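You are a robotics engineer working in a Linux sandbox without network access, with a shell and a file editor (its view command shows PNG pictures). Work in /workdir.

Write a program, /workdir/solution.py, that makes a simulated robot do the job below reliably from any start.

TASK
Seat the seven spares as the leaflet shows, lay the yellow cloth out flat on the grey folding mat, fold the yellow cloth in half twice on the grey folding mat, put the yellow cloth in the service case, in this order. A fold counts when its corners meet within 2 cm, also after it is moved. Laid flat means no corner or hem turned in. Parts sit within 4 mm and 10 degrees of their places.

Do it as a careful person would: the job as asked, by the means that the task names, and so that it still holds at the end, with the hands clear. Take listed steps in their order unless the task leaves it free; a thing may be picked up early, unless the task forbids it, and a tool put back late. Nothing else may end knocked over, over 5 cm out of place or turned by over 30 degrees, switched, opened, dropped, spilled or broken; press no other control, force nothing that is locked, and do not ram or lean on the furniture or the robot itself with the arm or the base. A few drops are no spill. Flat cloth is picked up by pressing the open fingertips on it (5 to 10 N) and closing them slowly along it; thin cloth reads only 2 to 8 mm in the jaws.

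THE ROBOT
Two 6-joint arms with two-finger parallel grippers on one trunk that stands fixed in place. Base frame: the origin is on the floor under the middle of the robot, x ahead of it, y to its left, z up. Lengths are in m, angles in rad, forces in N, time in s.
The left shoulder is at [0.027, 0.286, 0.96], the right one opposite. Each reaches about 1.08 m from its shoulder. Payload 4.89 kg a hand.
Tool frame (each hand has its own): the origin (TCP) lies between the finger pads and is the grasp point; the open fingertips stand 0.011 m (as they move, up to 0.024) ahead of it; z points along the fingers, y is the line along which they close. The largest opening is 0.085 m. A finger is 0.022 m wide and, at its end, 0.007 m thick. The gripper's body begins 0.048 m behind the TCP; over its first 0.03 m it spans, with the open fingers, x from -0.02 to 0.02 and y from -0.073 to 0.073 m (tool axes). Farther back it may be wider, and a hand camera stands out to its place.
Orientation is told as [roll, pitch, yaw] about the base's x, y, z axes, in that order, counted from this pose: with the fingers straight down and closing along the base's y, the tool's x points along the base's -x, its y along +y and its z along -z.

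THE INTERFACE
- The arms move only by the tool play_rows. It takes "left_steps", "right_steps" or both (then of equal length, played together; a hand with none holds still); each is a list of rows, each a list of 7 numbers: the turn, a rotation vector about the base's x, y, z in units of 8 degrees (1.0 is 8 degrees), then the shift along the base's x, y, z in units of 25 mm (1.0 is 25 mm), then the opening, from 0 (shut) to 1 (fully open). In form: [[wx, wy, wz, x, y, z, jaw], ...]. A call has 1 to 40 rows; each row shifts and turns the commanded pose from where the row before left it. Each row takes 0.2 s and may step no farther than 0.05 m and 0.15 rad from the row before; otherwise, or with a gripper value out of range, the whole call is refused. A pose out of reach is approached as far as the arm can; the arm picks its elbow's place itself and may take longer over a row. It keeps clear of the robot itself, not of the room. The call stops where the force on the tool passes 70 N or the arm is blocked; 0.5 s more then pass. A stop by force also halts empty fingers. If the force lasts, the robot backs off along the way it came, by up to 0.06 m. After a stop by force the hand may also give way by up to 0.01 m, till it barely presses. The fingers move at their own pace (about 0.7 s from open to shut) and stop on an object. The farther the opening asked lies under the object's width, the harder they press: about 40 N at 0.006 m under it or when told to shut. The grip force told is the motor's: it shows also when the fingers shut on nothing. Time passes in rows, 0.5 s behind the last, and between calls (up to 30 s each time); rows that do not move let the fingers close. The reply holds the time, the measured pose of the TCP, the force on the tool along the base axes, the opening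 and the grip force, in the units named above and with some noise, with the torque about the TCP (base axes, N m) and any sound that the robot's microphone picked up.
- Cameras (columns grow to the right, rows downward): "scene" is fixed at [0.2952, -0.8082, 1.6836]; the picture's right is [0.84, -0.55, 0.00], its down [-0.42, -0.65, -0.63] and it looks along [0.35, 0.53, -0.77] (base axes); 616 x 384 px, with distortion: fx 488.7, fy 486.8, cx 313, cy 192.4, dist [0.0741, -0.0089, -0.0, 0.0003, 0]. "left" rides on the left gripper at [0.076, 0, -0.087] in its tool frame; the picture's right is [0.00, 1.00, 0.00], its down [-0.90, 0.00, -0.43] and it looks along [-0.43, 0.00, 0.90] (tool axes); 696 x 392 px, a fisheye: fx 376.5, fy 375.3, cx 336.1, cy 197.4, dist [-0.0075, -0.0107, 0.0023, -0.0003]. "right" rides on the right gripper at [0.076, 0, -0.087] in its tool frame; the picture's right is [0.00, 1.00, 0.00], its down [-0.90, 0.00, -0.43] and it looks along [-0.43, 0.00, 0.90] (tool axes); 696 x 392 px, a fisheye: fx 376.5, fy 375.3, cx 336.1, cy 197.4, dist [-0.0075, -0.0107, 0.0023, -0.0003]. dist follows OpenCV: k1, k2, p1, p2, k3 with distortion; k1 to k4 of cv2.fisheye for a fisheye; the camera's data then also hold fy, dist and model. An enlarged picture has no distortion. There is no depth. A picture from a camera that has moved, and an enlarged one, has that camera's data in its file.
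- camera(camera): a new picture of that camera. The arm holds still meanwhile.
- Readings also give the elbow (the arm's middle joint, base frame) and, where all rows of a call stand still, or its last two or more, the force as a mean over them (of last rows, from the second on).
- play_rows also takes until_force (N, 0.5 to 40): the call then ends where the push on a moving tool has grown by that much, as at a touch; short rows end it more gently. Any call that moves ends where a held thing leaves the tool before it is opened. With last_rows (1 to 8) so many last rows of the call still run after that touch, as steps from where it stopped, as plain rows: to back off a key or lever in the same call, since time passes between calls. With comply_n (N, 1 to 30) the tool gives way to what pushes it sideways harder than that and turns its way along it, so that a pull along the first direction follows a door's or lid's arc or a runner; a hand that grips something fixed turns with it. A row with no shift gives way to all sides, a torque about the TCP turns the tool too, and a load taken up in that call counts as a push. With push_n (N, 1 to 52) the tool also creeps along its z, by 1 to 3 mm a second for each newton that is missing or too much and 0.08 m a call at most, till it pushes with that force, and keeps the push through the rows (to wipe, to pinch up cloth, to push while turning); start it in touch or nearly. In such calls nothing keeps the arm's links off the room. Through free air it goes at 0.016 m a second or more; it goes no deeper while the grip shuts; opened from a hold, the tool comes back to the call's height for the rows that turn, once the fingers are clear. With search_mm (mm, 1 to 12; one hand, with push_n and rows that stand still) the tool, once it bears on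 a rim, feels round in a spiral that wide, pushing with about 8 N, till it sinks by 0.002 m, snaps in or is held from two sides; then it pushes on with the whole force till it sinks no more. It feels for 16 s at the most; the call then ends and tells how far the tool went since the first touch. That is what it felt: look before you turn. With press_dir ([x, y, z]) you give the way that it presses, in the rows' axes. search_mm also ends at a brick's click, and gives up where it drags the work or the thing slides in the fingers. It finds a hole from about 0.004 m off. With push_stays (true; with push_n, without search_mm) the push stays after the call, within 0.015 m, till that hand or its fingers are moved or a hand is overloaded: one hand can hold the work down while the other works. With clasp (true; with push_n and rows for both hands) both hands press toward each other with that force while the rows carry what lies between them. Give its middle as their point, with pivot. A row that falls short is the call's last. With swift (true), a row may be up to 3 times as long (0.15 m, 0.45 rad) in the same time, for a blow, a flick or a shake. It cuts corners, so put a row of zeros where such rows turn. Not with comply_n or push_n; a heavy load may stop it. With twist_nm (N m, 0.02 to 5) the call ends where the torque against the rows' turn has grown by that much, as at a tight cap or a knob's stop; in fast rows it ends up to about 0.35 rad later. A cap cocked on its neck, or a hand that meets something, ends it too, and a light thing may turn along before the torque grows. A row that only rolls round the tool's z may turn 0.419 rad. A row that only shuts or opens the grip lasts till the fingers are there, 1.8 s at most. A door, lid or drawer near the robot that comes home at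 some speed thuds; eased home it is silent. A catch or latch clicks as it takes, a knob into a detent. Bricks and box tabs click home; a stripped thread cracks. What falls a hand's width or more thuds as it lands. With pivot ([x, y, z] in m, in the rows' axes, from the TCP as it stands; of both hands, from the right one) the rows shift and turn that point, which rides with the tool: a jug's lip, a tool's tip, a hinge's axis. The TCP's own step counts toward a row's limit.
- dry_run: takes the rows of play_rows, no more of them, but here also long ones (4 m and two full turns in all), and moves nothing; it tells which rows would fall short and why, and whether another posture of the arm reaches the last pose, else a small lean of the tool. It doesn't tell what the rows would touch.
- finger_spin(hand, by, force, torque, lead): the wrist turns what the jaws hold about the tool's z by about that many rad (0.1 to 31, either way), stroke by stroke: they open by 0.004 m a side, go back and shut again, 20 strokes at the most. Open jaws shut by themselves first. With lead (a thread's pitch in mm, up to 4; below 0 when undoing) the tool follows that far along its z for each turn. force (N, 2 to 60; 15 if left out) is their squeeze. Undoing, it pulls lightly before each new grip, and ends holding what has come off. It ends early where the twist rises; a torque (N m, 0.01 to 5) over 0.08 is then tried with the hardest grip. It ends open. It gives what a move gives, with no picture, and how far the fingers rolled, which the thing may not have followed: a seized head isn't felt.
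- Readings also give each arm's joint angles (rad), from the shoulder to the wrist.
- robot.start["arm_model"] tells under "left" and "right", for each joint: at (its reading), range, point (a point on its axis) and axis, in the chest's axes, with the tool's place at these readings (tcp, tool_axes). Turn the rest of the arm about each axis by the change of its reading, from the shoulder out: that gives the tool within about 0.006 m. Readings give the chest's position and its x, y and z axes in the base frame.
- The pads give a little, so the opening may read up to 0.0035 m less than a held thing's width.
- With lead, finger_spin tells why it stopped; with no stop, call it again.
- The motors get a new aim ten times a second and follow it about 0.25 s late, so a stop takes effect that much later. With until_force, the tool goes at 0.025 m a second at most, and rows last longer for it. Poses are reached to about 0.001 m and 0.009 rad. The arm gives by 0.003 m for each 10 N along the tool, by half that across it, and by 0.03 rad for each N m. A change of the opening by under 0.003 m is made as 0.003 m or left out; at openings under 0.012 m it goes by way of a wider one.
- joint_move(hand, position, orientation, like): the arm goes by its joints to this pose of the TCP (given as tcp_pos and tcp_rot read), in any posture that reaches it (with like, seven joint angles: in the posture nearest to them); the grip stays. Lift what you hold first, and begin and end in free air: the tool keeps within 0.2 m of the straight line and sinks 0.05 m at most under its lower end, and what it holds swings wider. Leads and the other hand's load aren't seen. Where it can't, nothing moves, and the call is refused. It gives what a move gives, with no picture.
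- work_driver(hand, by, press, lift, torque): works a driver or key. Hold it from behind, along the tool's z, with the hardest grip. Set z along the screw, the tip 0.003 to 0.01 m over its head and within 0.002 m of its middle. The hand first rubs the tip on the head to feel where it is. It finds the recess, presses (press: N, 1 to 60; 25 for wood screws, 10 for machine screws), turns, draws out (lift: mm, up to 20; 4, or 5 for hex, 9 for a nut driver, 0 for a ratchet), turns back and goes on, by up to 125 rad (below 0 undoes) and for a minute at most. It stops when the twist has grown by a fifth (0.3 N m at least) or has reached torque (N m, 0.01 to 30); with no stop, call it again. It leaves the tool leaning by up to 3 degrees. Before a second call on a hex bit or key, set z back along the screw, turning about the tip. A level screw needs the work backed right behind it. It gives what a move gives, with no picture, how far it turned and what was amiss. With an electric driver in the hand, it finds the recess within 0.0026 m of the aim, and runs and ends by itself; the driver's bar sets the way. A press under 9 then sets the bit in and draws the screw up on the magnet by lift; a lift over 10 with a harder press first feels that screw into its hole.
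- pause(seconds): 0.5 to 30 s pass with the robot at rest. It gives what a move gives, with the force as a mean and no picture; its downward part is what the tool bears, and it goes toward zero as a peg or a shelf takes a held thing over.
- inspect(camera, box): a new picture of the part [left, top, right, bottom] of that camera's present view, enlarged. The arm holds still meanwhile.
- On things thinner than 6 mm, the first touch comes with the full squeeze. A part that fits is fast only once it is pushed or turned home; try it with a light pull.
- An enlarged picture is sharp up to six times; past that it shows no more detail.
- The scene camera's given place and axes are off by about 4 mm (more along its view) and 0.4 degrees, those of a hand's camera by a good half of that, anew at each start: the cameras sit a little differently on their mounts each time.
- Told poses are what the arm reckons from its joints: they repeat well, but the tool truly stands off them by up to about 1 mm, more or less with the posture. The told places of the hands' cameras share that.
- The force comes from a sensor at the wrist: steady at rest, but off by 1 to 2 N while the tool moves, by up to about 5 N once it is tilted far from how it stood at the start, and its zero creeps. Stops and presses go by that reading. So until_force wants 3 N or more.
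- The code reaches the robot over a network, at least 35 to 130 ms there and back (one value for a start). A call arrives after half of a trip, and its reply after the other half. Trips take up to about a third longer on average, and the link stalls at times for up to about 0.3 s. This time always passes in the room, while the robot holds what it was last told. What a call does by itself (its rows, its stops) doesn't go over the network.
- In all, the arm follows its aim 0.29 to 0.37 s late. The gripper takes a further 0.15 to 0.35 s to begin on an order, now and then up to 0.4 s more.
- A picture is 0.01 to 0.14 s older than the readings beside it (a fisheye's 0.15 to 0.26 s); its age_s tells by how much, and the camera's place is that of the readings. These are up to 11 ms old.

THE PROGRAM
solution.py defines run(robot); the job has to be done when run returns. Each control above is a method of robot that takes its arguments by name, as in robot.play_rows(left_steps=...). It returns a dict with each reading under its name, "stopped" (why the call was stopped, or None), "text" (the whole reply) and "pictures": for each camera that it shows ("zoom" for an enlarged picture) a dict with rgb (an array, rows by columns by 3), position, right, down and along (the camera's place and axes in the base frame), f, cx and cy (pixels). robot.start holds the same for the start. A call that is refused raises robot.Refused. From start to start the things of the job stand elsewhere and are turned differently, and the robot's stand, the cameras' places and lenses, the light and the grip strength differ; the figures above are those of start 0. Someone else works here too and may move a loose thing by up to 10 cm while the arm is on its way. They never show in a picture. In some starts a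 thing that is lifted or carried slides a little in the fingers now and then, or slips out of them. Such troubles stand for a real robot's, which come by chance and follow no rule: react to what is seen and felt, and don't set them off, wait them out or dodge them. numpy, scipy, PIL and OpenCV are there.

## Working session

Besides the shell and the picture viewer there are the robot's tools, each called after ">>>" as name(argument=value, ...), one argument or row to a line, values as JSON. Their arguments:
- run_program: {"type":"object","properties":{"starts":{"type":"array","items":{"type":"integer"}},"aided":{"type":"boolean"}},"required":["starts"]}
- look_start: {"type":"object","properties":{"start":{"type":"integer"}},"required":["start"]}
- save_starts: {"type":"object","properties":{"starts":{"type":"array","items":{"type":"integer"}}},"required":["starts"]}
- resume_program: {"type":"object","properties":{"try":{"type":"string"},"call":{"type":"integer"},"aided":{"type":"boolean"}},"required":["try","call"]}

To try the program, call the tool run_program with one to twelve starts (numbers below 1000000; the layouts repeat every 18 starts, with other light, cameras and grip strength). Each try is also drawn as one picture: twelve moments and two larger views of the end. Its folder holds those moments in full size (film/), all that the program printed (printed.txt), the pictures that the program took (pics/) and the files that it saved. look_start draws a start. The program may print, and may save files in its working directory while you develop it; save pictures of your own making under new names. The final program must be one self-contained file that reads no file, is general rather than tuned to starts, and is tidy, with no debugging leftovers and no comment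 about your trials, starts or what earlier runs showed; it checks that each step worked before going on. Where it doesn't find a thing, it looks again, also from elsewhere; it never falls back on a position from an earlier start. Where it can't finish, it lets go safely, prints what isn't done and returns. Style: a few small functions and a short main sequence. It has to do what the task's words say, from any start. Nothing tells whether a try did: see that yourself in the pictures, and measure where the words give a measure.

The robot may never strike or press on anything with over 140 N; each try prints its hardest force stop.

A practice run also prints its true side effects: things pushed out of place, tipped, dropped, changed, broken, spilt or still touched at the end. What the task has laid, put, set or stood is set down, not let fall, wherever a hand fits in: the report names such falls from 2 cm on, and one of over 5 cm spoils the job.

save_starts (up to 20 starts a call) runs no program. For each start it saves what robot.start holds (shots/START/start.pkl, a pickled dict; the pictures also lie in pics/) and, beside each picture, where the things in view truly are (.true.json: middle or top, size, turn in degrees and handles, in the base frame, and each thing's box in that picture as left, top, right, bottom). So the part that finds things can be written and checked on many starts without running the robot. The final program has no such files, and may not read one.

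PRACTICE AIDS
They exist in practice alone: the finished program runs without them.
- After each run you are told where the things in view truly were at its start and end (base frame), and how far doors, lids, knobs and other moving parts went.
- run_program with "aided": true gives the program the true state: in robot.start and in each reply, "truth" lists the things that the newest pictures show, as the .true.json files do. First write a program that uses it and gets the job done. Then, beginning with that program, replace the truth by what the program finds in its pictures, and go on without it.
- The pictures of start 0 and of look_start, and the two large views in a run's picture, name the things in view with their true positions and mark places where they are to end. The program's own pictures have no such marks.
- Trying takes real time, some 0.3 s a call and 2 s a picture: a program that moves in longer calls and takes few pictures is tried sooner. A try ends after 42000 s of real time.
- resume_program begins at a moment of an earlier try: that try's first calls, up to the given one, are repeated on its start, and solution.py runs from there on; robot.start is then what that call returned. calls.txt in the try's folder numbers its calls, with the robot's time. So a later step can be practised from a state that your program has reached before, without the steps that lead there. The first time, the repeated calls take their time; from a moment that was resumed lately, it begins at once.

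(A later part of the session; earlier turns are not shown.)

```bash
cd /workdir; cat dev/f1.py; python3 dev/f1.py 133 128; python3 dev/ends.py 133; python3 dev/ends.py 128; grep -h -A8 "far grip" runs/133_start{127,129,137,142,134}/log.txt | grep -E "far grip|gathered|tighten" | cut -c1-220
```

```text
import sys,glob,re,numpy as np,pickle
for run in sys.argv[1:]:
  for r in sorted(glob.glob('runs/%s_start*'%run), key=lambda r:int(r.split('start')[1])):
    s=int(r.split('start')[1]); C=None; F=None; t=''
    try: mat=pickle.load(open(r+'/scene.pkl','rb'))[0]
    except Exception: mat=[0,0]
    for l in open(r+'/log.txt'):
        m=re.match(r'\s+cloth \d+ \w+ area \S+ \S+ (\[\[.*\]\])',l)
        if m: C=np.array(eval(m[1]))
        if re.match('FLAT|START',l): F=C; t=''
        if ' tighten ' in l: t+=l.split('tighten')[1].split()[0][0]
        if l.startswith('FOLD1') and F is not None:
            k={n:np.argmax((F-F.mean(0))[:,:2]@v) for n,v in dict(nl=(-1,1),nr=(-1,-1),fl=(1,1),fr=(1,-1)).items()}
            d=lambda a,b:((C[k[a]]-C[k[b]])*1000).round().astype(int)
            print(run,s,'L%2d'%(s%18),l.split()[1].ljust(4),'near top-bottom',str(d('nr','nl')).ljust(14),'far',str(d('fr','fl')).ljust(14),'hang t/b %3.0f %3.0f'%tuple((mat[0]-0.218-C[[k['nr'],k['nl']],0])*1000),'z %3.0f %3.0f'%tuple((C[[k['nr'],k['nl']],2]-0.743)*1000),'tight',t.ljust(3),'flat z',((F[[k['nr'],k['fr'],k['fl'],k['nl']],2]-0.743)*1000).round().astype(int))
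133 127 L 1 None near top-bottom [-14   7   0]  far [-14 -33  -4]  hang t/b  24  10 z  -9  -9 tight lr  flat z [4 0 4 4]
133 129 L 3 None near top-bottom [ -8  13 -15]  far [-13  -4   7]  hang t/b  25  17 z -16  -1 tight r   flat z [0 0 9 0]
133 129 L 3 1    near top-bottom [-2 -1  4]     far [-2 -2  0]     hang t/b  16  14 z  -7 -11 tight     flat z [0 0 6 3]
133 132 L 6 1    near top-bottom [-4 -5  0]     far [-8  3 14]     hang t/b  19  15 z  -5  -5 tight     flat z [ 0 10  3  0]
133 134 L 8 1    near top-bottom [-2 -4  1]     far [-8  0  5]     hang t/b  15  13 z  -8  -9 tight l   flat z [0 2 6 3]
133 134 L 8 1    near top-bottom [-8 -1 10]     far [-6  0 10]     hang t/b  20  12 z  -2 -12 tight lr  flat z [5 6 0 5]
133 136 L10 1    near top-bottom [-6  0  5]     far [-8 -4  0]     hang t/b  18  12 z  -2  -7 tight     flat z [0 0 0 6]
133 137 L11 None near top-bottom [-13   8   1]  far [-7 -1  2]     hang t/b  27  14 z  -5  -6 tight l   flat z [6 1 3 0]
133 137 L11 None near top-bottom [ 2  8 15]     far [-1  5  1]     hang t/b   9  11 z  16   1 tight     flat z [10  0  1  3]
133 141 L15 1    near top-bottom [-5  0  0]     far [-7 -2 -2]     hang t/b  18  13 z  -4  -4 tight     flat z [0 0 0 0]
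133 142 L16 None near top-bottom [ 5 -7  7]     far [13 27  6]     hang t/b   9  14 z  -3 -10 tight l   flat z [0 0 8 9]
133 143 L17 1    near top-bottom [1 1 7]        far [-4  1 13]     hang t/b   3   4 z   9   2 tight lr  flat z [ 4 11  3  2]
133 146 L 2 1    near top-bottom [-1  2  3]     far [1 0 2]        hang t/b  17  16 z  -1  -4 tight r   flat z [2 0 0 0]
133 153 L 9 1    near top-bottom [3 3 5]        far [-1 -3  6]     hang t/b  16  19 z   3  -2 tight     flat z [5 4 2 0]
128 108 L 0 1    near top-bottom [-5  1 -1]     far [-9 -4  3]     hang t/b  15  10 z  -7  -6 tight     flat z [0 1 4 0]
128 109 L 1 None near top-bottom [-9  2 -5]     far [-13 -14   4]  hang t/b  14   5 z  -9  -4 tight     flat z [0 4 2 4]
128 110 L 2 1    near top-bottom [0 1 3]        far [ 2 -4  7]     hang t/b  15  15 z  -6  -9 tight     flat z [0 0 8 0]
128 111 L 3 1    near top-bottom [-15   0  -6]  far [-11  -5   2]  hang t/b  11  -4 z  -8  -2 tight     flat z [0 0 9 1]
128 112 L 4 1    near top-bottom [-1  1  1]     far [-3 -5  0]     hang t/b  18  17 z  -2  -3 tight     flat z [0 0 3 0]
128 113 L 5 1    near top-bottom [-2  2  3]     far [-4 -5  6]     hang t/b  15  13 z  -6  -9 tight l   flat z [0 5 0 4]
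128 115 L 7 1    near top-bottom [-5 -1  2]     far [-2 -4  0]     hang t/b  20  15 z   2   0 tight lr  flat z [0 0 0 0]
128 116 L 8 1    near top-bottom [-7 -1 -3]     far [-6 -5  4]     hang t/b  19  12 z  -8  -5 tight     flat z [0 1 8 0]
128 117 L 9 1    near top-bottom [-5 -1  1]     far [ -2 -10   2]  hang t/b  20  15 z  -3  -4 tight     flat z [0 1 6 0]
128 120 L12 1    near top-bottom [1 1 2]        far [-1 -5  4]     hang t/b  14  15 z  -5  -7 tight     flat z [0 1 0 0]
128 121 L13 1    near top-bottom [-4 -1  0]     far [-14   6  14]  hang t/b  12   8 z  -4  -4 tight l   flat z [ 0 11  0  0]
128 122 L14 1    near top-bottom [-4  0  2]     far [-3 -2  4]     hang t/b  20  16 z  -4  -6 tight     flat z [1 0 7 0]
== 127 layout 1
  FLAT 690 1277   z [4. 4. 0. 4.] 1.0 | 
  FOLD1 None 702 1318 [272, 272]  z [-9. -9. 0. 4.] 0.53 |  tighten:l 5.2/3 tighten:r 4.4/3 hang [22. 15.]  [ 8.3 11.6 2.6 -7. ] fill 1.029 tips [2.7 3.4 9. 0.5 3.1] seams 16
    tighten:l 4.4/3 shut:l 2.4/26 pinch:l 2.4/26 trailed:l 2.4/26 shut:l 2.4/26 pinch:l 2.4/26 trailed:l 2.4/26 shut:r 9.6/26 pinch:r 9.2/25 taut:l 2.4/26 taut:r 2.4/7 laid:l 2.4/26 laid:r 2.4/8 slid:l 16.0/0 slid:r 15.6/0 slid:l 16.0/1 slid:r 15.6/0 faces45:l 2.0/27 faces45:r 2.0/3 hung:l 1.6/26 hung:r 2.0/4 laid:l 1.6/26 laid:r 2.0/3 slid:l 16.0/1 slid:r 14.8/0 faces45:l 2.0/26 faces45:r 1.6/26 hung:l 2.0/26 hung:r 1.6/26 laid:l 2.0/26 laid:r 1.6/26 !not done the cloth could not be laid flat
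== 129 layout 3
  FLAT 517 943   z [0. 0. 9. 0.] 1.0 | 
  FOLD1 None 529 988 [273, 269]  z [-16. -1. 0. 7.] 0.51 |  tighten:r 4.5/10 hang [21. 25.]  [ 4.3 -2.2 1. -3.8] fill 0.984 tips [8.2 4.2 1.8 0.5 1.6] seams 855
  FLAT 704 1353   z [6. 3. 0. 0.] 0.98 |  tighten:l 4.5/5 shut:l 2.5/43 pinch:l 2.5/43 trailed:l 2.5/42 shut:l 3.1/8 pinch:l 3.1/8 trailed:l 3.1/8 shut:l 2.5/43 pinch:l 2.5/43 trailed:l 2.5/43 shut:l 3.1/5 pinch:l 2.5/43 trailed:l 2.5/43 slid:l 14.3/0 slid:r 16.0/0 slid:l 14.3/1 slid:r 15.7/0 faces45:l 2.5/43 faces45:r 2.0/43 hung:l 2.5/43 hung:r 1.7/43 laid:l 2.5/42 laid:r 1.7/43 slid:l 16.0/0 slid:r 16.0/0 faces45:l 1.7/43 faces45:r 1.7/43 hung:l 1.7/43 hung:r 1.7/43 laid:l 1.7/43 laid:r 1.7/43
  FOLD1 1 715 1400 [5, 3]  z [ 0. -11. -7. 0.] 0.5 |  hang [18. 20.]  [ 2.6 -1.2 2.2 -1.2] fill 0.994 tips [1.3 1.3 0.5 0.7] seams 0
  FOLD2 2 733 1454 (13, 9)  z [ 0. 11. 7. 1.] 0.27 |  faces45:l 2.5/43 faces45:r 3.1/4  [ 4.6 4.5 -1.4 -1.4] fill 1.020 tips [0.8 1.1 1.3 0.5] seams 55
  STOW 3 754 1490 (16, 16)  z [ 2. 8. 10. 3.] 0.27 |  shut:r 8.1/29 pinch:r 8.1/28 stowed:r 8.1/28  [ 9.4 4.8 13.4 -1.4] fill 1.076 tips [0.7 6.8 7.5 4.7 4.8 6.3 6.2 0.6] seams 1388
== 132 layout 6
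  FLAT 468 844   z [ 0. 10. 3. 0.] 1.0 | 
  FOLD1 1 479 881 [16, 6]  z [-5. 14. 0. -5.] 0.52 |  hang [20. 19.]  [ 4.1 0.3 2. -1.5] fill 1.006 tips [0.6 0.6 0.5 0.7] seams 0
  FOLD2 2 498 926 (12, 10)  z [11. 7. 0. 11.] 0.26 |  faces45:l 2.4/36 faces45:r 2.4/36  [-0.4 1.2 -1.1 -0.6] fill 0.998 tips [0.7 0.3 1.1 0.7] seams 719
  STOW 3 519 964 (13, 13)  z [10. 8. 6. 6.] 0.26 |  shut:r 6.9/24 pinch:r 5.1/36 stowed:r 5.1/36  [ 2.4 -4.8 2.5 -1.3] fill 0.999 tips [0.6 1.9 7.4 6.3 0.6] seams 1136
== 134 layout 8
  FLAT 429 775   z [6. 3. 0. 2.] 1.0 | 
  FOLD1 1 441 816 [5, 9]  z [ 0. -9. -8. 5.] 0.53 |  tighten:l 4.4/4 hang [17. 18.]  [2.2 0.8 1.1 0.2] fill 1.008 tips [1.2 0.6 0.4 0.7] seams 0
  FOLD2 None 460 865 (131, 131)  z [ 0. 12. 17. 2.] 0.27 |  faces45:l 2.8/30 faces45:r 9.2/29  [ 5.6 5.6 -2.4 0.3] fill 1.030 tips [0.9 0.7 1.4 0.6] seams 6133
  FLAT 718 1403   z [0. 6. 5. 5.] 1.0 |  shut:l 3.6/29 pinch:l 3.2/31 trailed:l 3.2/30 shut:l 3.2/30 pinch:l 3.2/30 trailed:l 3.2/30 shut:l 2.8/14 pinch:l 2.4/14 trailed:l 2.4/14 shut:l 3.6/3 pinch:l 1.6/30 trailed:l 1.6/30 tighten:r 6.0/8 shut:r 3.2/30 pinch:r 3.2/29 taut:l 1.6/30 taut:r 3.2/30 laid:l 1.6/30 laid:r 3.6/30 tighten:l 5.2/6 shut:l 3.2/30 pinch:l 3.2/30 trailed:l 3.2/30 tighten:l 6.4/9 shut:l 2.4/11 pinch:l 2.4/11 trailed:l 2.4/11 tighten:r 4.8/7 shut:r 3.2/30 pinch:r 2.8/30 taut:l 2.4/11 taut:r 3.2/29 laid:l 2.4/11 laid:r 2.8/30 slid:l 16.0/0 slid:r 16.0/0 tighten:l 4.8/7 tighten:r 4.4/6 shut:l 3.6/29 shut:r 3.2/30 pinch:l 3.2/30 pinch:r 2.8/30 taut:l 3.2/29 taut:r 2.8/30 laid:l 3.2/30 laid:r 2.8/30 slid:l 15.6/0 slid:r 16.0/0 faces45:l 8.4/22 faces45:r 1.6/30 hung:l 2.0/4 hung:r 1.6/30 laid:l 2.0/4 laid:r 1.6/30 slid:l 15.6/0 slid:r 14.8/0 faces45:l 1.6/29 faces45:r 1.6/30 hung:l 1.6/30 hung:r 1.6/30 laid:l 1.6/30 laid:r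 1.6/29
  FOLD1 1 730 1444 [273, 271]  z [ 4. 14. -2. -12.] 0.53 |  tighten:l 4.8/4 tighten:r 5.6/4 !  SHORT 724 left [  0.8119  -0.1694   0.9186   0.      16.     -10.       0.    ] [ 0.8214 -0.1413   !  SHORT 724 right [  0.5766  -0.1632   0.9175   0.       3.     -25.       0.    ] [ 0.5822 -0.1452  hang [20. 20.]  [ 4.7 1.5 2.2 -0.9] fill 1.015 tips [0.5 0.5 0.6 0.6] seams 0
  FOLD2 2 748 1484 (13, 11)  z [ 0. 3. 2. 12.] 0.27 |  faces45:l 2.4/30 faces45:r 2.4/29  [ 3.5 6.1 -3. 0.3] fill 1.022 tips [0.7 1.2 2. 0.7] seams 178
  STOW 3 769 1521 (18, 17)  z [ 5. 8. 6. 12.] 0.25 |  shut:r 9.6/26 pinch:r 8.4/23 stowed:r 8.4/22  [ 1.1 -7.7 -0.4 -0.5] fill 0.968 tips [0.5 3.2 3.2 5.6 9. 0.4] seams 1532
== 136 layout 10
  FLAT 523 927   z [0. 0. 0. 6.] 0.98 | 
  FOLD1 1 534 964 [275, 277]  z [ 0. 0. -2. -7.] 0.5 |  hang [20. 17.]  [ 6.8 -2. -0.3 0. ] fill 1.003 tips [0.5 1. 0.5 0.9] seams 0
  FOLD2 2 553 1010 (15, 13)  z [ 0. 1. 3. 10.] 0.26 |  faces45:l 2.4/38 faces45:r 2.0/38  [ 0.5 -0.4 1.2 -0.6] fill 1.000 tips [0.9 0.4 0.8 0.6] seams 192
  STOW None 574 1047 (39, 26)  z [ 4. 2. 31. 33.] 0.24 |  shut:r 6.8/25 pinch:r 6.8/24 stowed:r 6.4/23  [ 9.7 -22.2 2.6 1.6] fill 0.963 tips [0.7 7. 2. 4.9 4.4 0.6] seams 903
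    trailed:r 5.3/25 shut:l 2.4/38 pinch:l 2.4/38 trailed:l 2.4/38 shut:l 2.4/38 pinch:l 2.4/38 trailed:l 2.4/38 shut:l 2.9/12 pinch:l 2.9/12 trailed:l 2.9/12 shut:l 2.0/38 pinch:l 2.0/38 trailed:l 2.0/38 shut:r 2.4/16 pinch:r 2.0/14 taut:l 1.5/38 taut:r 2.0/15 laid:l 1.5/38 laid:r 2.0/15 slid:l 16.1/0 slid:r 16.1/0 faces45:l 1.5/38 faces45:r 1.5/38 hung:l 1.5/38 hung:r 1.5/38 laid:l 1.5/38 laid:r 1.5/38 slid:l 16.1/0 slid:r 16.5/0 slid:l 16.1/0 slid:r 16.5/0 slid:l 16.1/0 slid:r 16.5/0 slid:l 16.1/0 slid:r 16.5/0 shut:l 2.0/38 shut:r 8.4/31 pinch:l 2.0/37 pinch:r 7.9/31 taut:l 2.0/38 taut:r 7.9/30 laid:l 2.0/38 laid:r 8.4/31 slid:l 16.5/0 slid:r 16.5/1 slid:l 16.7/1 slid:r 16.5/0 slid:l 16.5/0 slid:r 16.5/0 slid:l 16.5/0 slid:r 16.5/0 faces45:l 2.0/38 faces45:r 2.0/38 hung:l 2.0/37 hung:r 2.0/38 laid:l 2.0/37 laid:r 2.0/38 !not done the cloth could not be laid flat
== 137 layout 11
  FLAT 363 623   z [3. 1. 6. 0.] 1.0 | 
  FOLD1 None 375 670 [277, 271]  z [ 5. 7. -5. -6.] 0.52 |  tighten:l 6.8/4 hang [27. 24.]  [ 9.4 -2.1 3.9 -1.7] fill 1.005 tips [4.4 8.2 0.5 0.6 2.6] seams 303
  FLAT 682 1322   z [ 1. 0. 10. 3.] 0.99 |  tighten:l 6.5/6 shut:l 2.4/24 pinch:l 2.4/23 trailed:l 2.4/23 tighten:l 5.4/3 shut:l 2.7/23 pinch:l 2.7/23 trailed:l 2.7/24 shut:l 9.5/24 pinch:l 9.2/23 trailed:l 2.7/8 tighten:l 5.1/6 shut:l 2.4/24 pinch:l 2.4/24 trailed:l 2.4/24 shut:r 3.1/24 pinch:r 3.1/24 taut:l 2.4/24 taut:r 3.1/24 laid:l 2.4/24 laid:r 3.1/24 shut:l 2.4/24 pinch:l 2.4/24 trailed:l 2.4/24 shut:r 2.7/11 pinch:r 2.7/10 taut:l 2.4/24 taut:r 2.7/10 laid:l 2.4/24 laid:r 2.7/10 slid:l 16.0/0 slid:r 15.6/0 faces45:l 2.0/24 faces45:r 2.4/24 hung:l 2.0/24 hung:r 2.4/24 laid:l 2.0/23 laid:r 2.4/23 slid:l 15.6/0 slid:r 15.6/0 faces45:l 1.7/24 faces45:r 1.7/24 hung:l 1.7/24 hung:r 1.7/24 laid:l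 1.7/24 laid:r 1.7/24 slid:l 16.3/0 slid:r 15.3/1 faces45:l 2.0/24 faces45:r 1.7/24 hung:l 2.0/24 hung:r 1.7/24 laid:l 2.0/24 laid:r 1.7/24 !  STOPPED 666 stopped in row 3 (right hand): the held thing left the tool; the commanded pose is now !  STOPPED 678 stopped in row 3 (right hand): the held thing left the tool; the commanded pose is now
  FOLD1 None 694 1358 [267, 270]  z [ 4. 5. 16. 1.] 0.51 |  !  STOPPED 685 stopped in row 9 (right hand): the held thing left the tool; the commanded pose is now hang [15. 18.]  [ 0.2 -2.1 3.9 0.6] fill 0.990 tips [1.4 1. 1.2 1. ] seams 36
    tighten:l 4.8/6 shut:l 2.4/24 pinch:l 2.0/24 trailed:l 2.0/23 tighten:r 6.1/6 shut:r 3.7/24 pinch:r 2.7/24 taut:l 2.0/24 taut:r 2.7/24 laid:l 2.0/24 laid:r 2.7/24 slid:l 15.0/0 slid:r 15.6/0 faces45:l 2.0/24 faces45:r 1.7/23 hung:l 2.0/24 hung:r 1.7/23 laid:l 2.0/24 laid:r 1.7/24 !  STOPPED 775 stopped in row 3 (left hand): the held thing left the tool; the commanded pose is now  !  STOPPED 785 stopped in row 3 (left hand): the held thing left the tool; the commanded pose is now  slid:l 16.0/0 slid:r 16.0/0 faces45:l 1.7/24 faces45:r 10.5/23 hung:l 1.7/24 hung:r 9.5/21 laid:l 1.7/24 laid:r 9.5/21 !not done the cloth could not be laid flat
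== 139 layout 13
    laid:r 3.0/43 !not done the cloth could not be laid flat
== 141 layout 15
  FLAT 422 725   z [0. 0. 0. 0.] 1.0 | 
  FOLD1 1 433 761 [274, 276]  z [ 7. 5. -4. -4.] 0.53 |  hang [19. 19.]  [ 3.7 0.7 2.3 -1.8] fill 1.008 tips [0.6 0.8 0.7 0.6] seams 0
  FOLD2 2 452 802 (9, 9)  z [4. 5. 9. 9.] 0.27 |  faces45:l 2.5/39 faces45:r 2.5/39  [ 6.9 3.5 -1.4 -1.7] fill 1.025 tips [0.9 0.6 1.3 0.5] seams 23
  STOW 3 473 840 (23, 9)  z [ 7. 10. 27. 29.] 0.25 |  shut:r 7.6/32 pinch:r 6.8/29 stowed:r 6.8/29  [ 5.3 -16.8 1.8 -2.8] fill 0.969 tips [0.6 7.5 0.8 6.5 6.5 0.5] seams 405
== 142 layout 16
  FLAT 558 1050   z [8. 9. 0. 0.] 0.98 | 
  FOLD1 None 570 1091 [11, 31]  z [ 0. -10. -3. 6.] 0.52 |  tighten:l 4.8/4 hang [21. 16.]  [ 9.3 6.8 3. -7.6] fill 1.020 tips [4.3 3.3 3.1 6.3 0.6 0.8] seams 1960
    shut:l 2.7/35 pinch:l 2.7/35 trailed:l 2.7/35 shut:l 7.2/32 pinch:l 6.9/31 trailed:l 2.4/16 shut:r 2.4/35 pinch:r 2.4/35 taut:l 2.4/15 taut:r 2.1/35 laid:l 2.4/15 laid:r 2.4/34 slid:l 16.5/1 slid:r 15.9/1 faces45:l 1.5/35 faces45:r 1.5/34 hung:l 1.5/35 hung:r 1.5/35 laid:l 1.5/35 laid:r 1.5/35 !  STOPPED 687 stopped in row 3 (right hand): the held thing left the tool; the commanded pose is now slid:l 16.5/0 slid:r 15.6/0 faces45:l 1.5/35 faces45:r 2.1/35 hung:l 1.5/35 hung:r 1.5/34 laid:l 1.5/35 laid:r 1.5/35 slid:l 16.5/1 slid:r 15.6/0 faces45:l 1.5/35 faces45:r 1.5/35 hung:l 1.5/35 hung:r 1.5/35 laid:l 1.5/35 laid:r 1.5/35 !not done the cloth could not be laid flat
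== 143 layout 17
  FLAT 725 1375   z [11. 3. 2. 4.] 0.97 | 
  FOLD1 1 737 1421 [269, 264]  z [17. 4. 2. 9.] 0.51 |  tighten:l 5.5/5 tighten:r 4.9/4 hang [ 7. 13.]  [ 1.2 -0.1 6.3 -1. ] fill 1.006 tips [0.7 0.5 0.4 0.7] seams 307
  FOLD2 None 764 1464 (24, 22)  z [ 6. 4. 18. 0.] 0.26 |  faces5:l 4.1/7 faces5:r 3.5/3  [ 7.1 0.5 -5.5 -0.1] fill 0.996 tips [1.2 0.8 1.6 0.7] seams 1632
    shut:l 2.3/24 pinch:l 2.3/24 trailed:l 2.0/24 shut:l 1.7/24 pinch:l 1.7/24 trailed:l 1.7/24 shut:r 2.0/23 pinch:r 2.0/24 !  STOPPED 811 stopped in row 13 (left hand): the held thing left the tool; the commanded pose is now taut:l 0.0/19 taut:r 2.0/24 laid:l 0.0/19 laid:r 2.0/24 !not done the cloth could not be laid flat
== 146 layout 2
  FLAT 397 692   z [0. 0. 0. 2.] 1.0 | 
  FOLD1 1 409 736 [2, 4]  z [-4. 0. 2. -1.] 0.5 |  tighten:r 5.3/3 hang [19. 18.]  [4.2 0.4 2.7 0.3] fill 1.015 tips [0.6 0.7 0.6 0.8] seams 0
  FOLD2 2 430 776 (12, 12)  z [4. 0. 1. 0.] 0.26 |  faces35:l 2.7/23 faces35:r 2.4/23  [ 1.1 0.3 -1.1 1.1] fill 1.005 tips [0.6 0.9 0.7 0.6] seams 10
  STOW 3 451 813 (37, 11)  z [38. 2. 24. 31.] 0.25 |  shut:r 8.3/20 pinch:r 7.7/18 stowed:r 7.7/18  [ 4.4 -13.5 -0.3 2. ] fill 0.981 tips [0.7 1.6 0.5 0.5] seams 0
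== 153 layout 9
  FLAT 493 870   z [4. 2. 0. 5.] 1.0 | 
  FOLD1 1 504 907 [278, 274]  z [ 6. 0. -2. 3.] 0.5 |  hang [18. 16.]  [ 2.1 -1.5 3. -0.4] fill 0.997 tips [0.4 0.3 0.3 5.5 2.5] seams 288
  FOLD2 2 523 952 (11, 6)  z [ 6. 0. 10. 5.] 0.26 |  faces45:l 2.8/7 faces45:r 2.4/36  [ 0.2 -1.1 0.7 -1.6] fill 0.995 tips [0.8 0.5 0.9 0.7] seams 0
  STOW 3 544 990 (17, 13)  z [ 6. 2. 15. 5.] 0.25 |  shut:r 8.4/37 pinch:r 7.6/35 stowed:r 7.2/34  [ 2.5 -13.5 3.8 -2.2] fill 0.976 tips [0.7 0.4 1. 0.7] seams 25
== 108 layout 0
  FLAT 186 372   z [4. 0. 0. 1.] 1.0 | 
  FOLD1 1 197 407 [5, 10]  z [ 0. -6. -7. 3.] 0.51 |  hang [19. 19.]  [ 5.8 1.2 4.4 -0.7] fill 1.017 tips [0.9 1.8 0.6 0.8]
  FOLD2 2 220 450 (13, 9)  z [ 0. 11. 11. 1.] 0.27 |  faces45:l 2.4/40 faces45:r 2.4/40  [ 2.2 6.2 -1.2 -0.7] fill 1.022 tips [1.1 0.5 2.7 7.1 0.7]
  STOW 3 241 491 (19, 14)  z [ 2. 14. 14. 3.] 0.26 |  tighten:r 7.9/12 shut:r 7.3/28 pinch:r 6.8/26 stowed:r 6.4/25  [ 1.4 1.4 -0.5 -0.8] fill 1.007 tips [1. 0.5 4.3 8.1 0.6]
== 109 layout 1
  FLAT 208 405   z [2. 4. 0. 4.] 0.99 | 
  FOLD1 None 219 447 [10, 20]  z [ 3. -4. -9. 7.] 0.52 |  hang [17. 19.]  [12.6 -0.7 0.4 2. ] fill 1.016 tips [1.7 4.8 7.7 0.9 0.8]
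  FOLD2 2 242 502 (135, 135)  z [ 0. 17. 15. 2.] 0.27 |  faces45:l 2.5/34 faces45:r 7.6/16  [10.9 -2.1 -1.3 0.2] fill 1.015 tips [1. 2.8 0.5 0.6]
  STOW None 262 536 (130, 130)  z [ 3. 15. 14. 2.] 0.27 |  shut:r 8.3/30 pinch:r 7.6/28 stowed:r 7.6/27  [ 1.2 20.6 1.8 -9.2] fill 1.018 tips [1.7 8.7 1.4 1. 0.8 2.4]
    !not done the cloth could not be folded and stowed
== 110 layout 2
  FLAT 190 343   z [0. 0. 0. 8.] 1.0 | 
  FOLD1 1 201 379 [3, 8]  z [ 7. -6. -9. 0.] 0.53 |  hang [18. 18.]  [ 2.5 0.7 1.7 -1.7] fill 1.006 tips [0.8 0.4 0.5 0.7]
  FOLD2 2 226 419 (12, 11)  z [1. 5. 7. 0.] 0.27 |  faces35:l 11.2/19 faces35:r 2.5/29  [-0.1 5. -1.6 -1.4] fill 1.005 tips [0.8 1.1 1.9 0.5]
  STOW 3 246 450 (24, 17)  z [12. 20. 19. 2.] 0.26 |  shut:r 7.9/27 pinch:r 7.2/25 stowed:r 6.8/24  [ 3.5 -1.1 0.1 1. ] fill 1.018 tips [0.7 1.7 0.5 0.7]
== 111 layout 3
  FLAT 318 613   z [9. 1. 0. 0.] 1.0 | 
  FOLD1 1 329 654 [16, 12]  z [ 0. -2. -8. 2.] 0.5 |  hang [16. 18.]  [ 3.6 -2.2 2.8 1.5] fill 1.005 tips [1.7 5. 3.9 0.8 0.8]
  FOLD2 2 352 714 (125, 124)  z [ 0. 13. 20. 1.] 0.26 |  faces45:l 2.3/24 faces45:r 2.1/4  [-2.9 0.5 2.3 -1. ] fill 0.993 tips [0.9 1.2 0.7 0.7]
  STOW None 373 753 (130, 129)  z [ 2. 21. 25. 2.] 0.26 |  tighten:r 6.1/6 shut:r 4.0/24 pinch:r 3.6/24 stowed:r 3.6/24
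    !not done the cloth could not be folded and stowed
== 112 layout 4
  FLAT 203 390   z [0. 3. 0. 0.] 1.0 | 
  FOLD1 1 214 424 [6, 2]  z [-3. 0. 0. -2.] 0.53 |  hang [18. 17.]  [ 2.9 -0.1 0.3 -0.2] fill 1.005 tips [0.7 1.2 0.5 0.6]
  FOLD2 2 237 465 (10, 9)  z [3. 0. 1. 2.] 0.27 |  faces45:l 2.5/35 faces45:r 2.5/34  [ 0.5 2.4 -3.4 -0.8] fill 0.997 tips [1. 0.9 0.7 1.3]
  STOW 3 257 498 (10, 10)  z [7. 2. 2. 2.] 0.25 |  shut:r 7.5/32 pinch:r 7.5/32 stowed:r 7.3/32  [ 2.8 -8.3 -0.5 1.3] fill 0.986 tips [1.1 2.2 0.4 0.6]
== 113 layout 5
  FLAT 170 315   z [5. 0. 4. 0.] 1.0 | 
  FOLD1 1 182 356 [4, 9]  z [10. -6. -9. 4.] 0.51 |  tighten:l 5.2/3 hang [17. 20.]  [5.8 0.6 2.9 0. ] fill 1.016 tips [0.9 0.6 0.6 0.5]
  FOLD2 2 205 397 (14, 11)  z [ 4. 8. 10. 0.] 0.27 |  faces45:l 2.9/20 faces45:r 2.3/21  [ 1.9 3.1 -0.6 0.5] fill 1.021 tips [1. 1.1 0.4 0.8]
  STOW 3 225 429 (10, 9)  z [4. 6. 9. 2.] 0.26 |  shut:r 8.3/20 pinch:r 7.5/19 stowed:r 7.5/19  [ 1.7 -5.5 -0.2 -1.9] fill 0.984 tips [0.9 0.9 0.5 0.6]
== 115 layout 7
  FLAT 277 516   z [0. 0. 0. 0.] 1.0 | 
  FOLD1 1 289 558 [274, 277]  z [6. 6. 0. 2.] 0.5 |  tighten:l 4.3/3 tighten:r 4.7/2 hang [19. 18.]  [ 3.7 0.7 2.2 -0.2] fill 1.013 tips [0.4 0.7 0.5 0.6]
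  FOLD2 2 312 600 (10, 10)  z [3. 3. 6. 4.] 0.27 |  faces45:l 2.7/20 faces45:r 2.3/21  [ 1.3 0.3 -1.4 0.1] fill 1.002 tips [1. 0.5 0.4 0.6]
  STOW 3 332 634 (12, 12)  z [5. 6. 8. 5.] 0.26 |  shut:r 7.4/19 pinch:r 6.6/18 stowed:r 6.6/17  [ 3.3 -7.6 1.9 -0.8] fill 0.992 tips [0.6 1.5 0.6 0.4]
== 116 layout 8
  FLAT 203 379   z [8. 0. 0. 1.] 0.99 | 
  FOLD1 1 214 416 [8, 9]  z [ 0. -5. -8. 4.] 0.5 |  !  SHORT 208 left [  0.8212  -0.1681   0.9186   0.      18.     -10.       0.    ] [ 0.8524 -0.0655   !  SHORT 208 right [  0.5925  -0.1618   0.9176   0.       4.     -25.       0.    ] [ 0.6193 -0.0768  hang [19. 20.]  [ 7.3 1. 1.3 -0.3] fill 1.012 tips [0.5 1.5 1. 0.5]
  FOLD2 2 237 467 (14, 10)  z [ 0. 10. 10. 0.] 0.27 |  faces45:l 2.8/26 faces45:r 3.2/6  [-0.9 4.1 -1.9 -1.8] fill 1.001 tips [1.1 0.5 0.8 0.6]
  STOW 3 257 501 (12, 11)  z [ 2. 12. 9. 3.] 0.25 |  shut:r 8.4/26 pinch:r 7.6/23 stowed:r 7.1/22  [ 2.7 -4.7 1.5 -1.4] fill 0.995 tips [1. 0.8 0.8 0.5]
== 117 layout 9
  FLAT 232 424   z [1. 6. 0. 0.] 1.0 | 
  FOLD1 1 243 458 [275, 278]  z [ 2. 0. -4. -3.] 0.5 |  hang [19. 19.]  [ 3.5 -3.2 1.4 -0.7] fill 0.995 tips [0.5 0.4 0.6 0.6]
  FOLD2 2 266 500 (10, 10)  z [2. 0. 5. 2.] 0.25 |  faces45:l 2.5/32 faces45:r 2.5/32  [ 1.3 -1.6 1.2 -1. ] fill 1.003 tips [1.2 0.5 0.6 0.8]
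  STOW None 286 532 (133, 131)  z [ 2. 26. 4. 2.] 0.25 |  shut:r 8.4/31 pinch:r 8.4/30 stowed:r 8.4/30
    !not done the cloth could not be folded and stowed
== 120 layout 12
  FLAT 169 308   z [1. 0. 0. 0.] 0.99 | 
  FOLD1 1 180 346 [2, 6]  z [ 6. -5. -7. 2.] 0.52 |  hang [17. 18.]  [ 0.7 1.4 2.7 -0.8] fill 1.010 tips [0.6 0.4 0.3 0.9]
  FOLD2 2 203 388 (9, 8)  z [2. 4. 5. 0.] 0.27 |  faces45:l 2.5/42 faces45:r 2.5/41  [ 1.2 0.9 -3.4 -0.9] fill 0.995 tips [0.8 0.9 0.5 0.7]
  STOW 3 223 421 (19, 11)  z [ 8. 16. 19. 2.] 0.26 |  shut:r 7.2/27 pinch:r 7.2/26 stowed:r 7.2/26  [ 2.3 -5.6 0.9 -1.5] fill 0.996 tips [0.6 1.3 0.4 0.6]
== 121 layout 13
  FLAT 275 562   z [ 0. 11. 0. 0.] 1.0 | 
  FOLD1 1 287 605 [21, 4]  z [-4. 15. 1. -4.] 0.5 |  tighten:l 6.1/2 hang [18. 19.]  [ 2.7 0.6 2.6 -1.1] fill 1.005 tips [0.9 0.6 0.6 0.7]
  FOLD2 2 310 658 (19, 11)  z [18. 12. 0. 16.] 0.26 |  faces45:l 2.7/22 faces45:r 2.3/22  [-4.3 0.7 1.2 -0.9] fill 0.991 tips [1.1 0.6 1.2 0.5]
  STOW 3 330 692 (14, 13)  z [18. 16. 11. 22.] 0.25 |  shut:r 4.9/22 pinch:r 4.9/21 stowed:r 4.9/22  [-5.5 -1.9 1.9 1.3] fill 0.981 tips [1.2 0.7 5.2 5.7 3. 0.5]
== 122 layout 14
  FLAT 207 370   z [7. 0. 1. 0.] 1.0 | 
  FOLD1 1 218 405 [275, 274]  z [ 0. 4. -4. -6.] 0.51 |  hang [21. 17.]  [ 4. 0.4 1.4 -1.3] fill 1.008 tips [0.4 0.8 0.5 0.7]
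  FOLD2 2 241 448 (10, 9)  z [0. 2. 4. 7.] 0.26 |  faces45:l 2.3/40 faces45:r 2.3/40  [ 5.9 3. -0.5 0.8] fill 1.031 tips [0.8 0.7 0.5 0.6]
  STOW 3 261 480 (10, 9)  z [ 2. 3. 6. 10.] 0.26 |  shut:r 8.9/40 pinch:r 7.3/34 stowed:r 6.9/34  [ 3.3 -1.8 1.2 -0.4] fill 1.012 tips [0.7 0.8 0.4 0.5]
   far grip 0.04 0.0
693 1294s(2025) tighten  left  p=[0.9042 0.1353 0.7691] a=[-0.  0.  0.] w=0.0052 F=[-0.5  0.5  6.6] g=3 T=[-0.06 -0.04  0.  ]
693 1294s(2025) tighten  right p=[0.6488 0.1368 0.768 ] a=[-1.  0.  0.] w=0.0044 F=[-1.  -1.7  7.6] g=3 T=[0.06 0.13 0.05]
695 1297s(2036) gathered left  p=[0.9035 0.1357 0.7835] a=[-0.  0. -0.] w=0.0024 F=[-0.4  0.3  0.4] g=26 T=[-0.07 -0.03  0.03]
695 1297s(2036) gathered right p=[0.6482 0.1365 0.7844] a=[-1.  0.  0.] w=0.0024 F=[ 0.5 -0.3 -0.4] g=26 T=[0.09 0.06 0.04]
   far grip 0.04 2.0
520  962s(1553) tighten  right p=[0.6565 0.0821 0.7686] a=[3. 2. 0.] w=0.0045 F=[ 2.1 -0.2  6.2] g=10 T=[ 0.01 -0.04 -0.01]
522  965s(1563) gathered left  p=[0.9098 0.094  0.7831] a=[ 3.  2. -0.] w=0.0028 F=[-1.   0.7  0.1] g=7 T=[-0.06  0.04 -0.03]
522  965s(1563) gathered right p=[0.6556 0.0817 0.784 ] a=[ 3.  2. -0.] w=0.0020 F=[ 1.3 -0.7 -0.9] g=43 T=[ 0.11 -0.01 -0.03]
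   far grip 0.04 2.0
708 1379s(2369) gathered left  p=[0.9055 0.0934 0.7842] a=[2. 2. 0.] w=0.0020 F=[0.2 0.1 0.3] g=43 T=[ 0.01  0.05 -0.01]
708 1379s(2369) gathered right p=[0.6541 0.083  0.7839] a=[3. 2. 0.] w=0.0025 F=[ 0.4  0.  -0.6] g=43 T=[-0.02  0.04 -0.03]
   far grip 0.04 0.0
366  646s( 971) tighten  left  p=[0.8096 0.04   0.7675] a=[-2.  0.  0.] w=0.0068 F=[-2.6  1.   7.7] g=4 T=[ 0.02  0.04 -0.03]
368  649s( 985) gathered left  p=[0.809  0.0397 0.7835] a=[-2.  0.  0.] w=0.0024 F=[-1.4  0.3 -1.8] g=21 T=[-0.06 -0.09 -0.04]
368  649s( 985) gathered right p=[0.5543 0.0476 0.7843] a=[-2. -0.  0.] w=0.0024 F=[ 0.6  0.1 -1. ] g=10 T=[-0.04 -0.04  0.  ]
   far grip 0.04 0.0
687 1337s(2329) gathered left  p=[0.8097 0.0401 0.7829] a=[-3.  0. -0.] w=0.0027 F=[-2.  -0.6 -1.4] g=24 T=[ 0.11 -0.07 -0.03]
687 1337s(2329) gathered right p=[0.5562 0.0548 0.7834] a=[-3.  1. -0.] w=0.0024 F=[ 1.  -0.6 -1.5] g=10 T=[ 0.06 -0.08 -0.01]
   far grip 0.04 3.0
561 1067s(2046) tighten  left  p=[0.9115 0.089  0.7688] a=[2. 3. 0.] w=0.0048 F=[ 1.  -1.5  7.3] g=4 T=[ 0.01 -0.01  0.04]
563 1070s(2065) gathered left  p=[0.9111 0.0894 0.7841] a=[2. 3. 0.] w=0.0024 F=[ 0.2 -0.5 -0.1] g=35 T=[0.11 0.02 0.03]
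563 1070s(2065) gathered right p=[0.6568 0.0808 0.7831] a=[ 2.  3. -0.] w=0.0024 F=[-0.2  0.4 -0.9] g=35 T=[-0.06 -0.06 -0.01]
   far grip 0.09 3.0
432  791s(1352) tighten  left  p=[0.8769 0.012  0.7682] a=[-0.  3.  0.] w=0.0044 F=[-0.8  2.   7.1] g=4 T=[ 0.16  0.02 -0.04]
434  794s(1367) gathered left  p=[0.8761 0.0108 0.7836] a=[-0.  3.  0.] w=0.0020 F=[ 0.4 -0.9 -1.4] g=30 T=[0.1  0.02 0.  ]
434  794s(1367) gathered right p=[0.6347 0.0112 0.7838] a=[-1.  2. -0.] w=0.0024 F=[ 1.   0.1 -0.8] g=30 T=[-0.03  0.11  0.01]
   far grip 0.09 3.0
721 1420s(2979) tighten  left  p=[0.8747 0.0116 0.7681] a=[-0.  3.  0.] w=0.0048 F=[-1.   1.   6.3] g=4 T=[ 0.26 -0.12  0.02]
721 1420s(2979) tighten  right p=[0.6338 0.0112 0.7676] a=[0. 3. 0.] w=0.0056 F=[ 2.1 -2.   7.6] g=4 T=[-0.11  0.24  0.01]
723 1423s(2995) gathered left  p=[0.8737 0.0116 0.7835] a=[-0.  3.  0.] w=0.0020 F=[-0.5 -1.5 -0.2] g=30 T=[ 0.19 -0.1   0.02]
723 1423s(2995) gathered right p=[0.6332 0.0114 0.7837] a=[0. 3. 0.] w=0.0024 F=[ 1.8  1.  -0.4] g=30 T=[-0.11  0.23 -0.02]
```

```bash
cd /workdir; for r in $(ls runs | sort -t_ -k1,1n | awk -F_ '$1>=100'); do v=$(grep -h VARIANT runs/$r/log.txt 2>/dev/null | cut -c9-330); if echo "$v" | grep -qE "op='[0-9p]*[escd]+'"; then echo "$r $v"; grep -h GAPS runs/$r/log.txt | tail -1; fi; done
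```

```text
108_start103 s=103, op='ds'
   GAPS [10, 27, 4, 22, 10, 23] 2d [3, 24, 4, 22, 2, 20] z [ 3. 13. 13.  2.] 0.26
111_start103 s=103, op='d', bite=0.032, thick=0.005
   GAPS [11, 15, 7, 4, 12, 16] 2d [5, 10, 6, 2, 9, 7] z [ 4. 14. 11.  0.] 0.25
112_start103 s=103, op='d', bite=0.045, thick=0.005
   GAPS [12, 15, 8, 4, 13, 15] 2d [6, 10, 7, 0, 10, 6] z [ 4. 14. 11.  0.] 0.25
114_start103 s=103, op='pds'
   GAPS [20, 25, 39, 6, 29, 23] 2d [17, 24, 38, 5, 29, 19] z [ 5. 15. 10.  2.] 0.27
115_start103 s=103, op='c', bite=0.04
   GAPS [17, 22, 11, 22, 22, 24] 2d [9, 18, 11, 22, 20, 18] z [ 4. 18. 14.  2.] 0.23
116_start103 s=103, op='ds', most=65
   GAPS [87, 29, 162, 214, 240, 134] 2d [87, 29, 162, 214, 240, 134] z [0. 3. 6. 2.] 0.37
117_start103 s=103, op='ds', most=40, lift=0.01
   GAPS [15, 30, 42, 16, 46, 18] 2d [4, 30, 42, 16, 46, 12] z [ 2. 16.  8.  2.] 0.28
118_start103 s=103, op='e', where='hem', part=0.5, flip=0, fin=0.07, bite=0.032, thick=0.005, up=[(0.01, 0.05)], lay_path=[(0.1, 0.055, 0), (0.035, 0.04, 0), (0.03, 0.014, 0)]
   GAPS [7, 69, 4, 70, 7, 70] 2d [2, 69, 4, 70, 2, 69] z [2. 9. 9. 2.] 0.25
119_start103 s=103, op='e', where='open', fin=0.07, bite=0.035, thick=0.005, up=[(0.05, 0.06), (0.1, 0.14), (0.15, 0.21)], lay_path=[(0.21, 0.21, 0), (0.21, 0.18, 0), (0.15, 0.135, 0), (0.09, 0.08, 0), (0.035, 0.015, 0)]
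   GAPS [10, 45, 13, 44, 23, 40] 2d [6, 40, 6, 44, 11, 40] z [ 2. 10. 22.  2.] 0.27
120_start103 s=103, op='e', where='crease', part=0.5, fin=0.07, bite=0.032, thick=0.005, up=[(0.045, 0.06), (0.09, 0.15)], lay_path=[(0.27, 0.16, 0), (0.27, 0.13, 0), (0.19, 0.085, 0), (0.08, 0.06, 0), (0.034, 0.035, 0), (0.03, 0.014, 0)]
   GAPS [9, 41, 4, 39, 11, 39] 2d [2, 40, 3, 39, 1, 38] z [ 2. 11. 13.  5.] 0.28
121_start103 s=103, op='e', where='crease', part=0.5, fin=0.07, bite=0.032, thick=0.005, up=[(0.045, 0.06), (0.09, 0.15)], lay_path=[(0.27, 0.16, 0), (0.27, 0.13, 0), (0.19, 0.085, 0), (0.08, 0.06, 0), (0.034, 0.035, 0), (0.03, 0.014, 0)]
   GAPS [8, 44, 4, 42, 11, 41] 2d [2, 42, 3, 42, 1, 41] z [ 2. 10. 13.  2.] 0.28
122_start103 s=103, op='e', where='crease', part=0.5, fin=0.07, bite=0.047, thick=0.005, up=[(0.06, 0.06), (0.09, 0.14)], lay_path=[(0.27, 0.15, 0), (0.27, 0.12, 0), (0.19, 0.08, 0), (0.09, 0.06, 0), (0.049, 0.035, 0), (0.045, 0.014, 0)]
   GAPS [11, 25, 12, 15, 13, 19] 2d [4, 24, 11, 15, 12, 13] z [ 5. 15. 10.  2.] 0.26
123_start103 s=103, op='e', where='crease', part=0.5, fin=0.07, bite=0.02, thick=0.005, up=[(0.035, 0.06), (0.09, 0.16)], lay_path=[(0.27, 0.17, 0), (0.27, 0.135, 0), (0.19, 0.085, 0), (0.07, 0.06, 0), (0.024, 0.035, 0), (0.02, 0.014, 0)]
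   GAPS [81, 87, 8, 13, 81, 86] 2d [76, 80, 8, 13, 74, 81] z [ 2. 31. 34.  2.] 0.25
124_start103 s=103, op='e', where='hem', part=0.75, flip=0, fin=0.07, bite=0.047, thick=0.005, up=[(0.035, 0.04)], lay_path=[(0.1, 0.04, 0), (0.04, 0.035, 0), (0.047, 0.014, 0)]
   GAPS [13, 12, 9, 6, 10, 18] 2d [4, 4, 7, 4, 8, 5] z [ 7. 19. 13.  2.] 0.26
125_start103 s=103, op='e', where='hem', part=0.5, flip=0, fin=0.07, bite=0.047, thick=0.005, up=[(0.035, 0.04)], lay_path=[(0.1, 0.04, 0), (0.04, 0.035, 0), (0.047, 0.014, 0)]
   GAPS [7, 13, 10, 2, 10, 8] 2d [2, 10, 10, 2, 8, 1] z [ 3. 10. 10.  2.] 0.26
126_start103 s=103, op='e', where='hem', part=0.65, flip=0, fin=0.07, bite=0.047, thick=0.005, up=[(0.035, 0.04)], lay_path=[(0.1, 0.04, 0), (0.04, 0.035, 0), (0.047, 0.014, 0)]
   GAPS [10, 12, 8, 2, 11, 11] 2d [1, 7, 8, 1, 6, 2] z [ 3. 13. 12.  2.] 0.25
127_start103 s=103, op='e', where='hem', part=0.65, flip=0, fin=0.07, bite=0.066, thick=0.005, up=[(0.055, 0.04)], lay_path=[(0.12, 0.04, 0), (0.06, 0.035, 0), (0.066, 0.014, 0)]
   GAPS [14, 22, 11, 3, 22, 15] 2d [14, 22, 9, 0, 22, 14] z [5. 7. 2. 2.] 0.27
129_start117 s=117, op='s', bite=0.055, snap=1
   GAPS [10, 10, 18, 11, 12, 16] 2d [10, 9, 14, 9, 4, 15] z [ 2.  2. 13.  8.] 0.25
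130_start117 s=117, op='s', bite=0.055, snap=2
   GAPS [35, 8, 39, 10, 14, 38] 2d [35, 1, 37, 9, 8, 38] z [ 2.  2. 13.  5.] 0.24
131_start117 s=117, op='s', bite=0.055, snap=2, sweep=0.005, rel=[(-0.01, 0.022, 0, -25), (-0.003, 0.01, 0, -25), (-0.03, 0.01, 0.04, -25)]
   GAPS [7, 9, 12, 11, 10, 10] 2d [7, 7, 4, 9, 3, 8] z [ 3.  2. 13.  8.] 0.24
132_start117 s=117, op='s', bite=0.055, snap=2, sweep=0.008, rel=[(-0.013, 0.016, 0, 0), (0, 0.008, 0, 0), (-0.035, 0.008, 0.04, 0)]
   GAPS [36, 7, 36, 11, 12, 39] 2d [36, 5, 34, 10, 7, 39] z [ 4.  2. 14.  9.] 0.24
```

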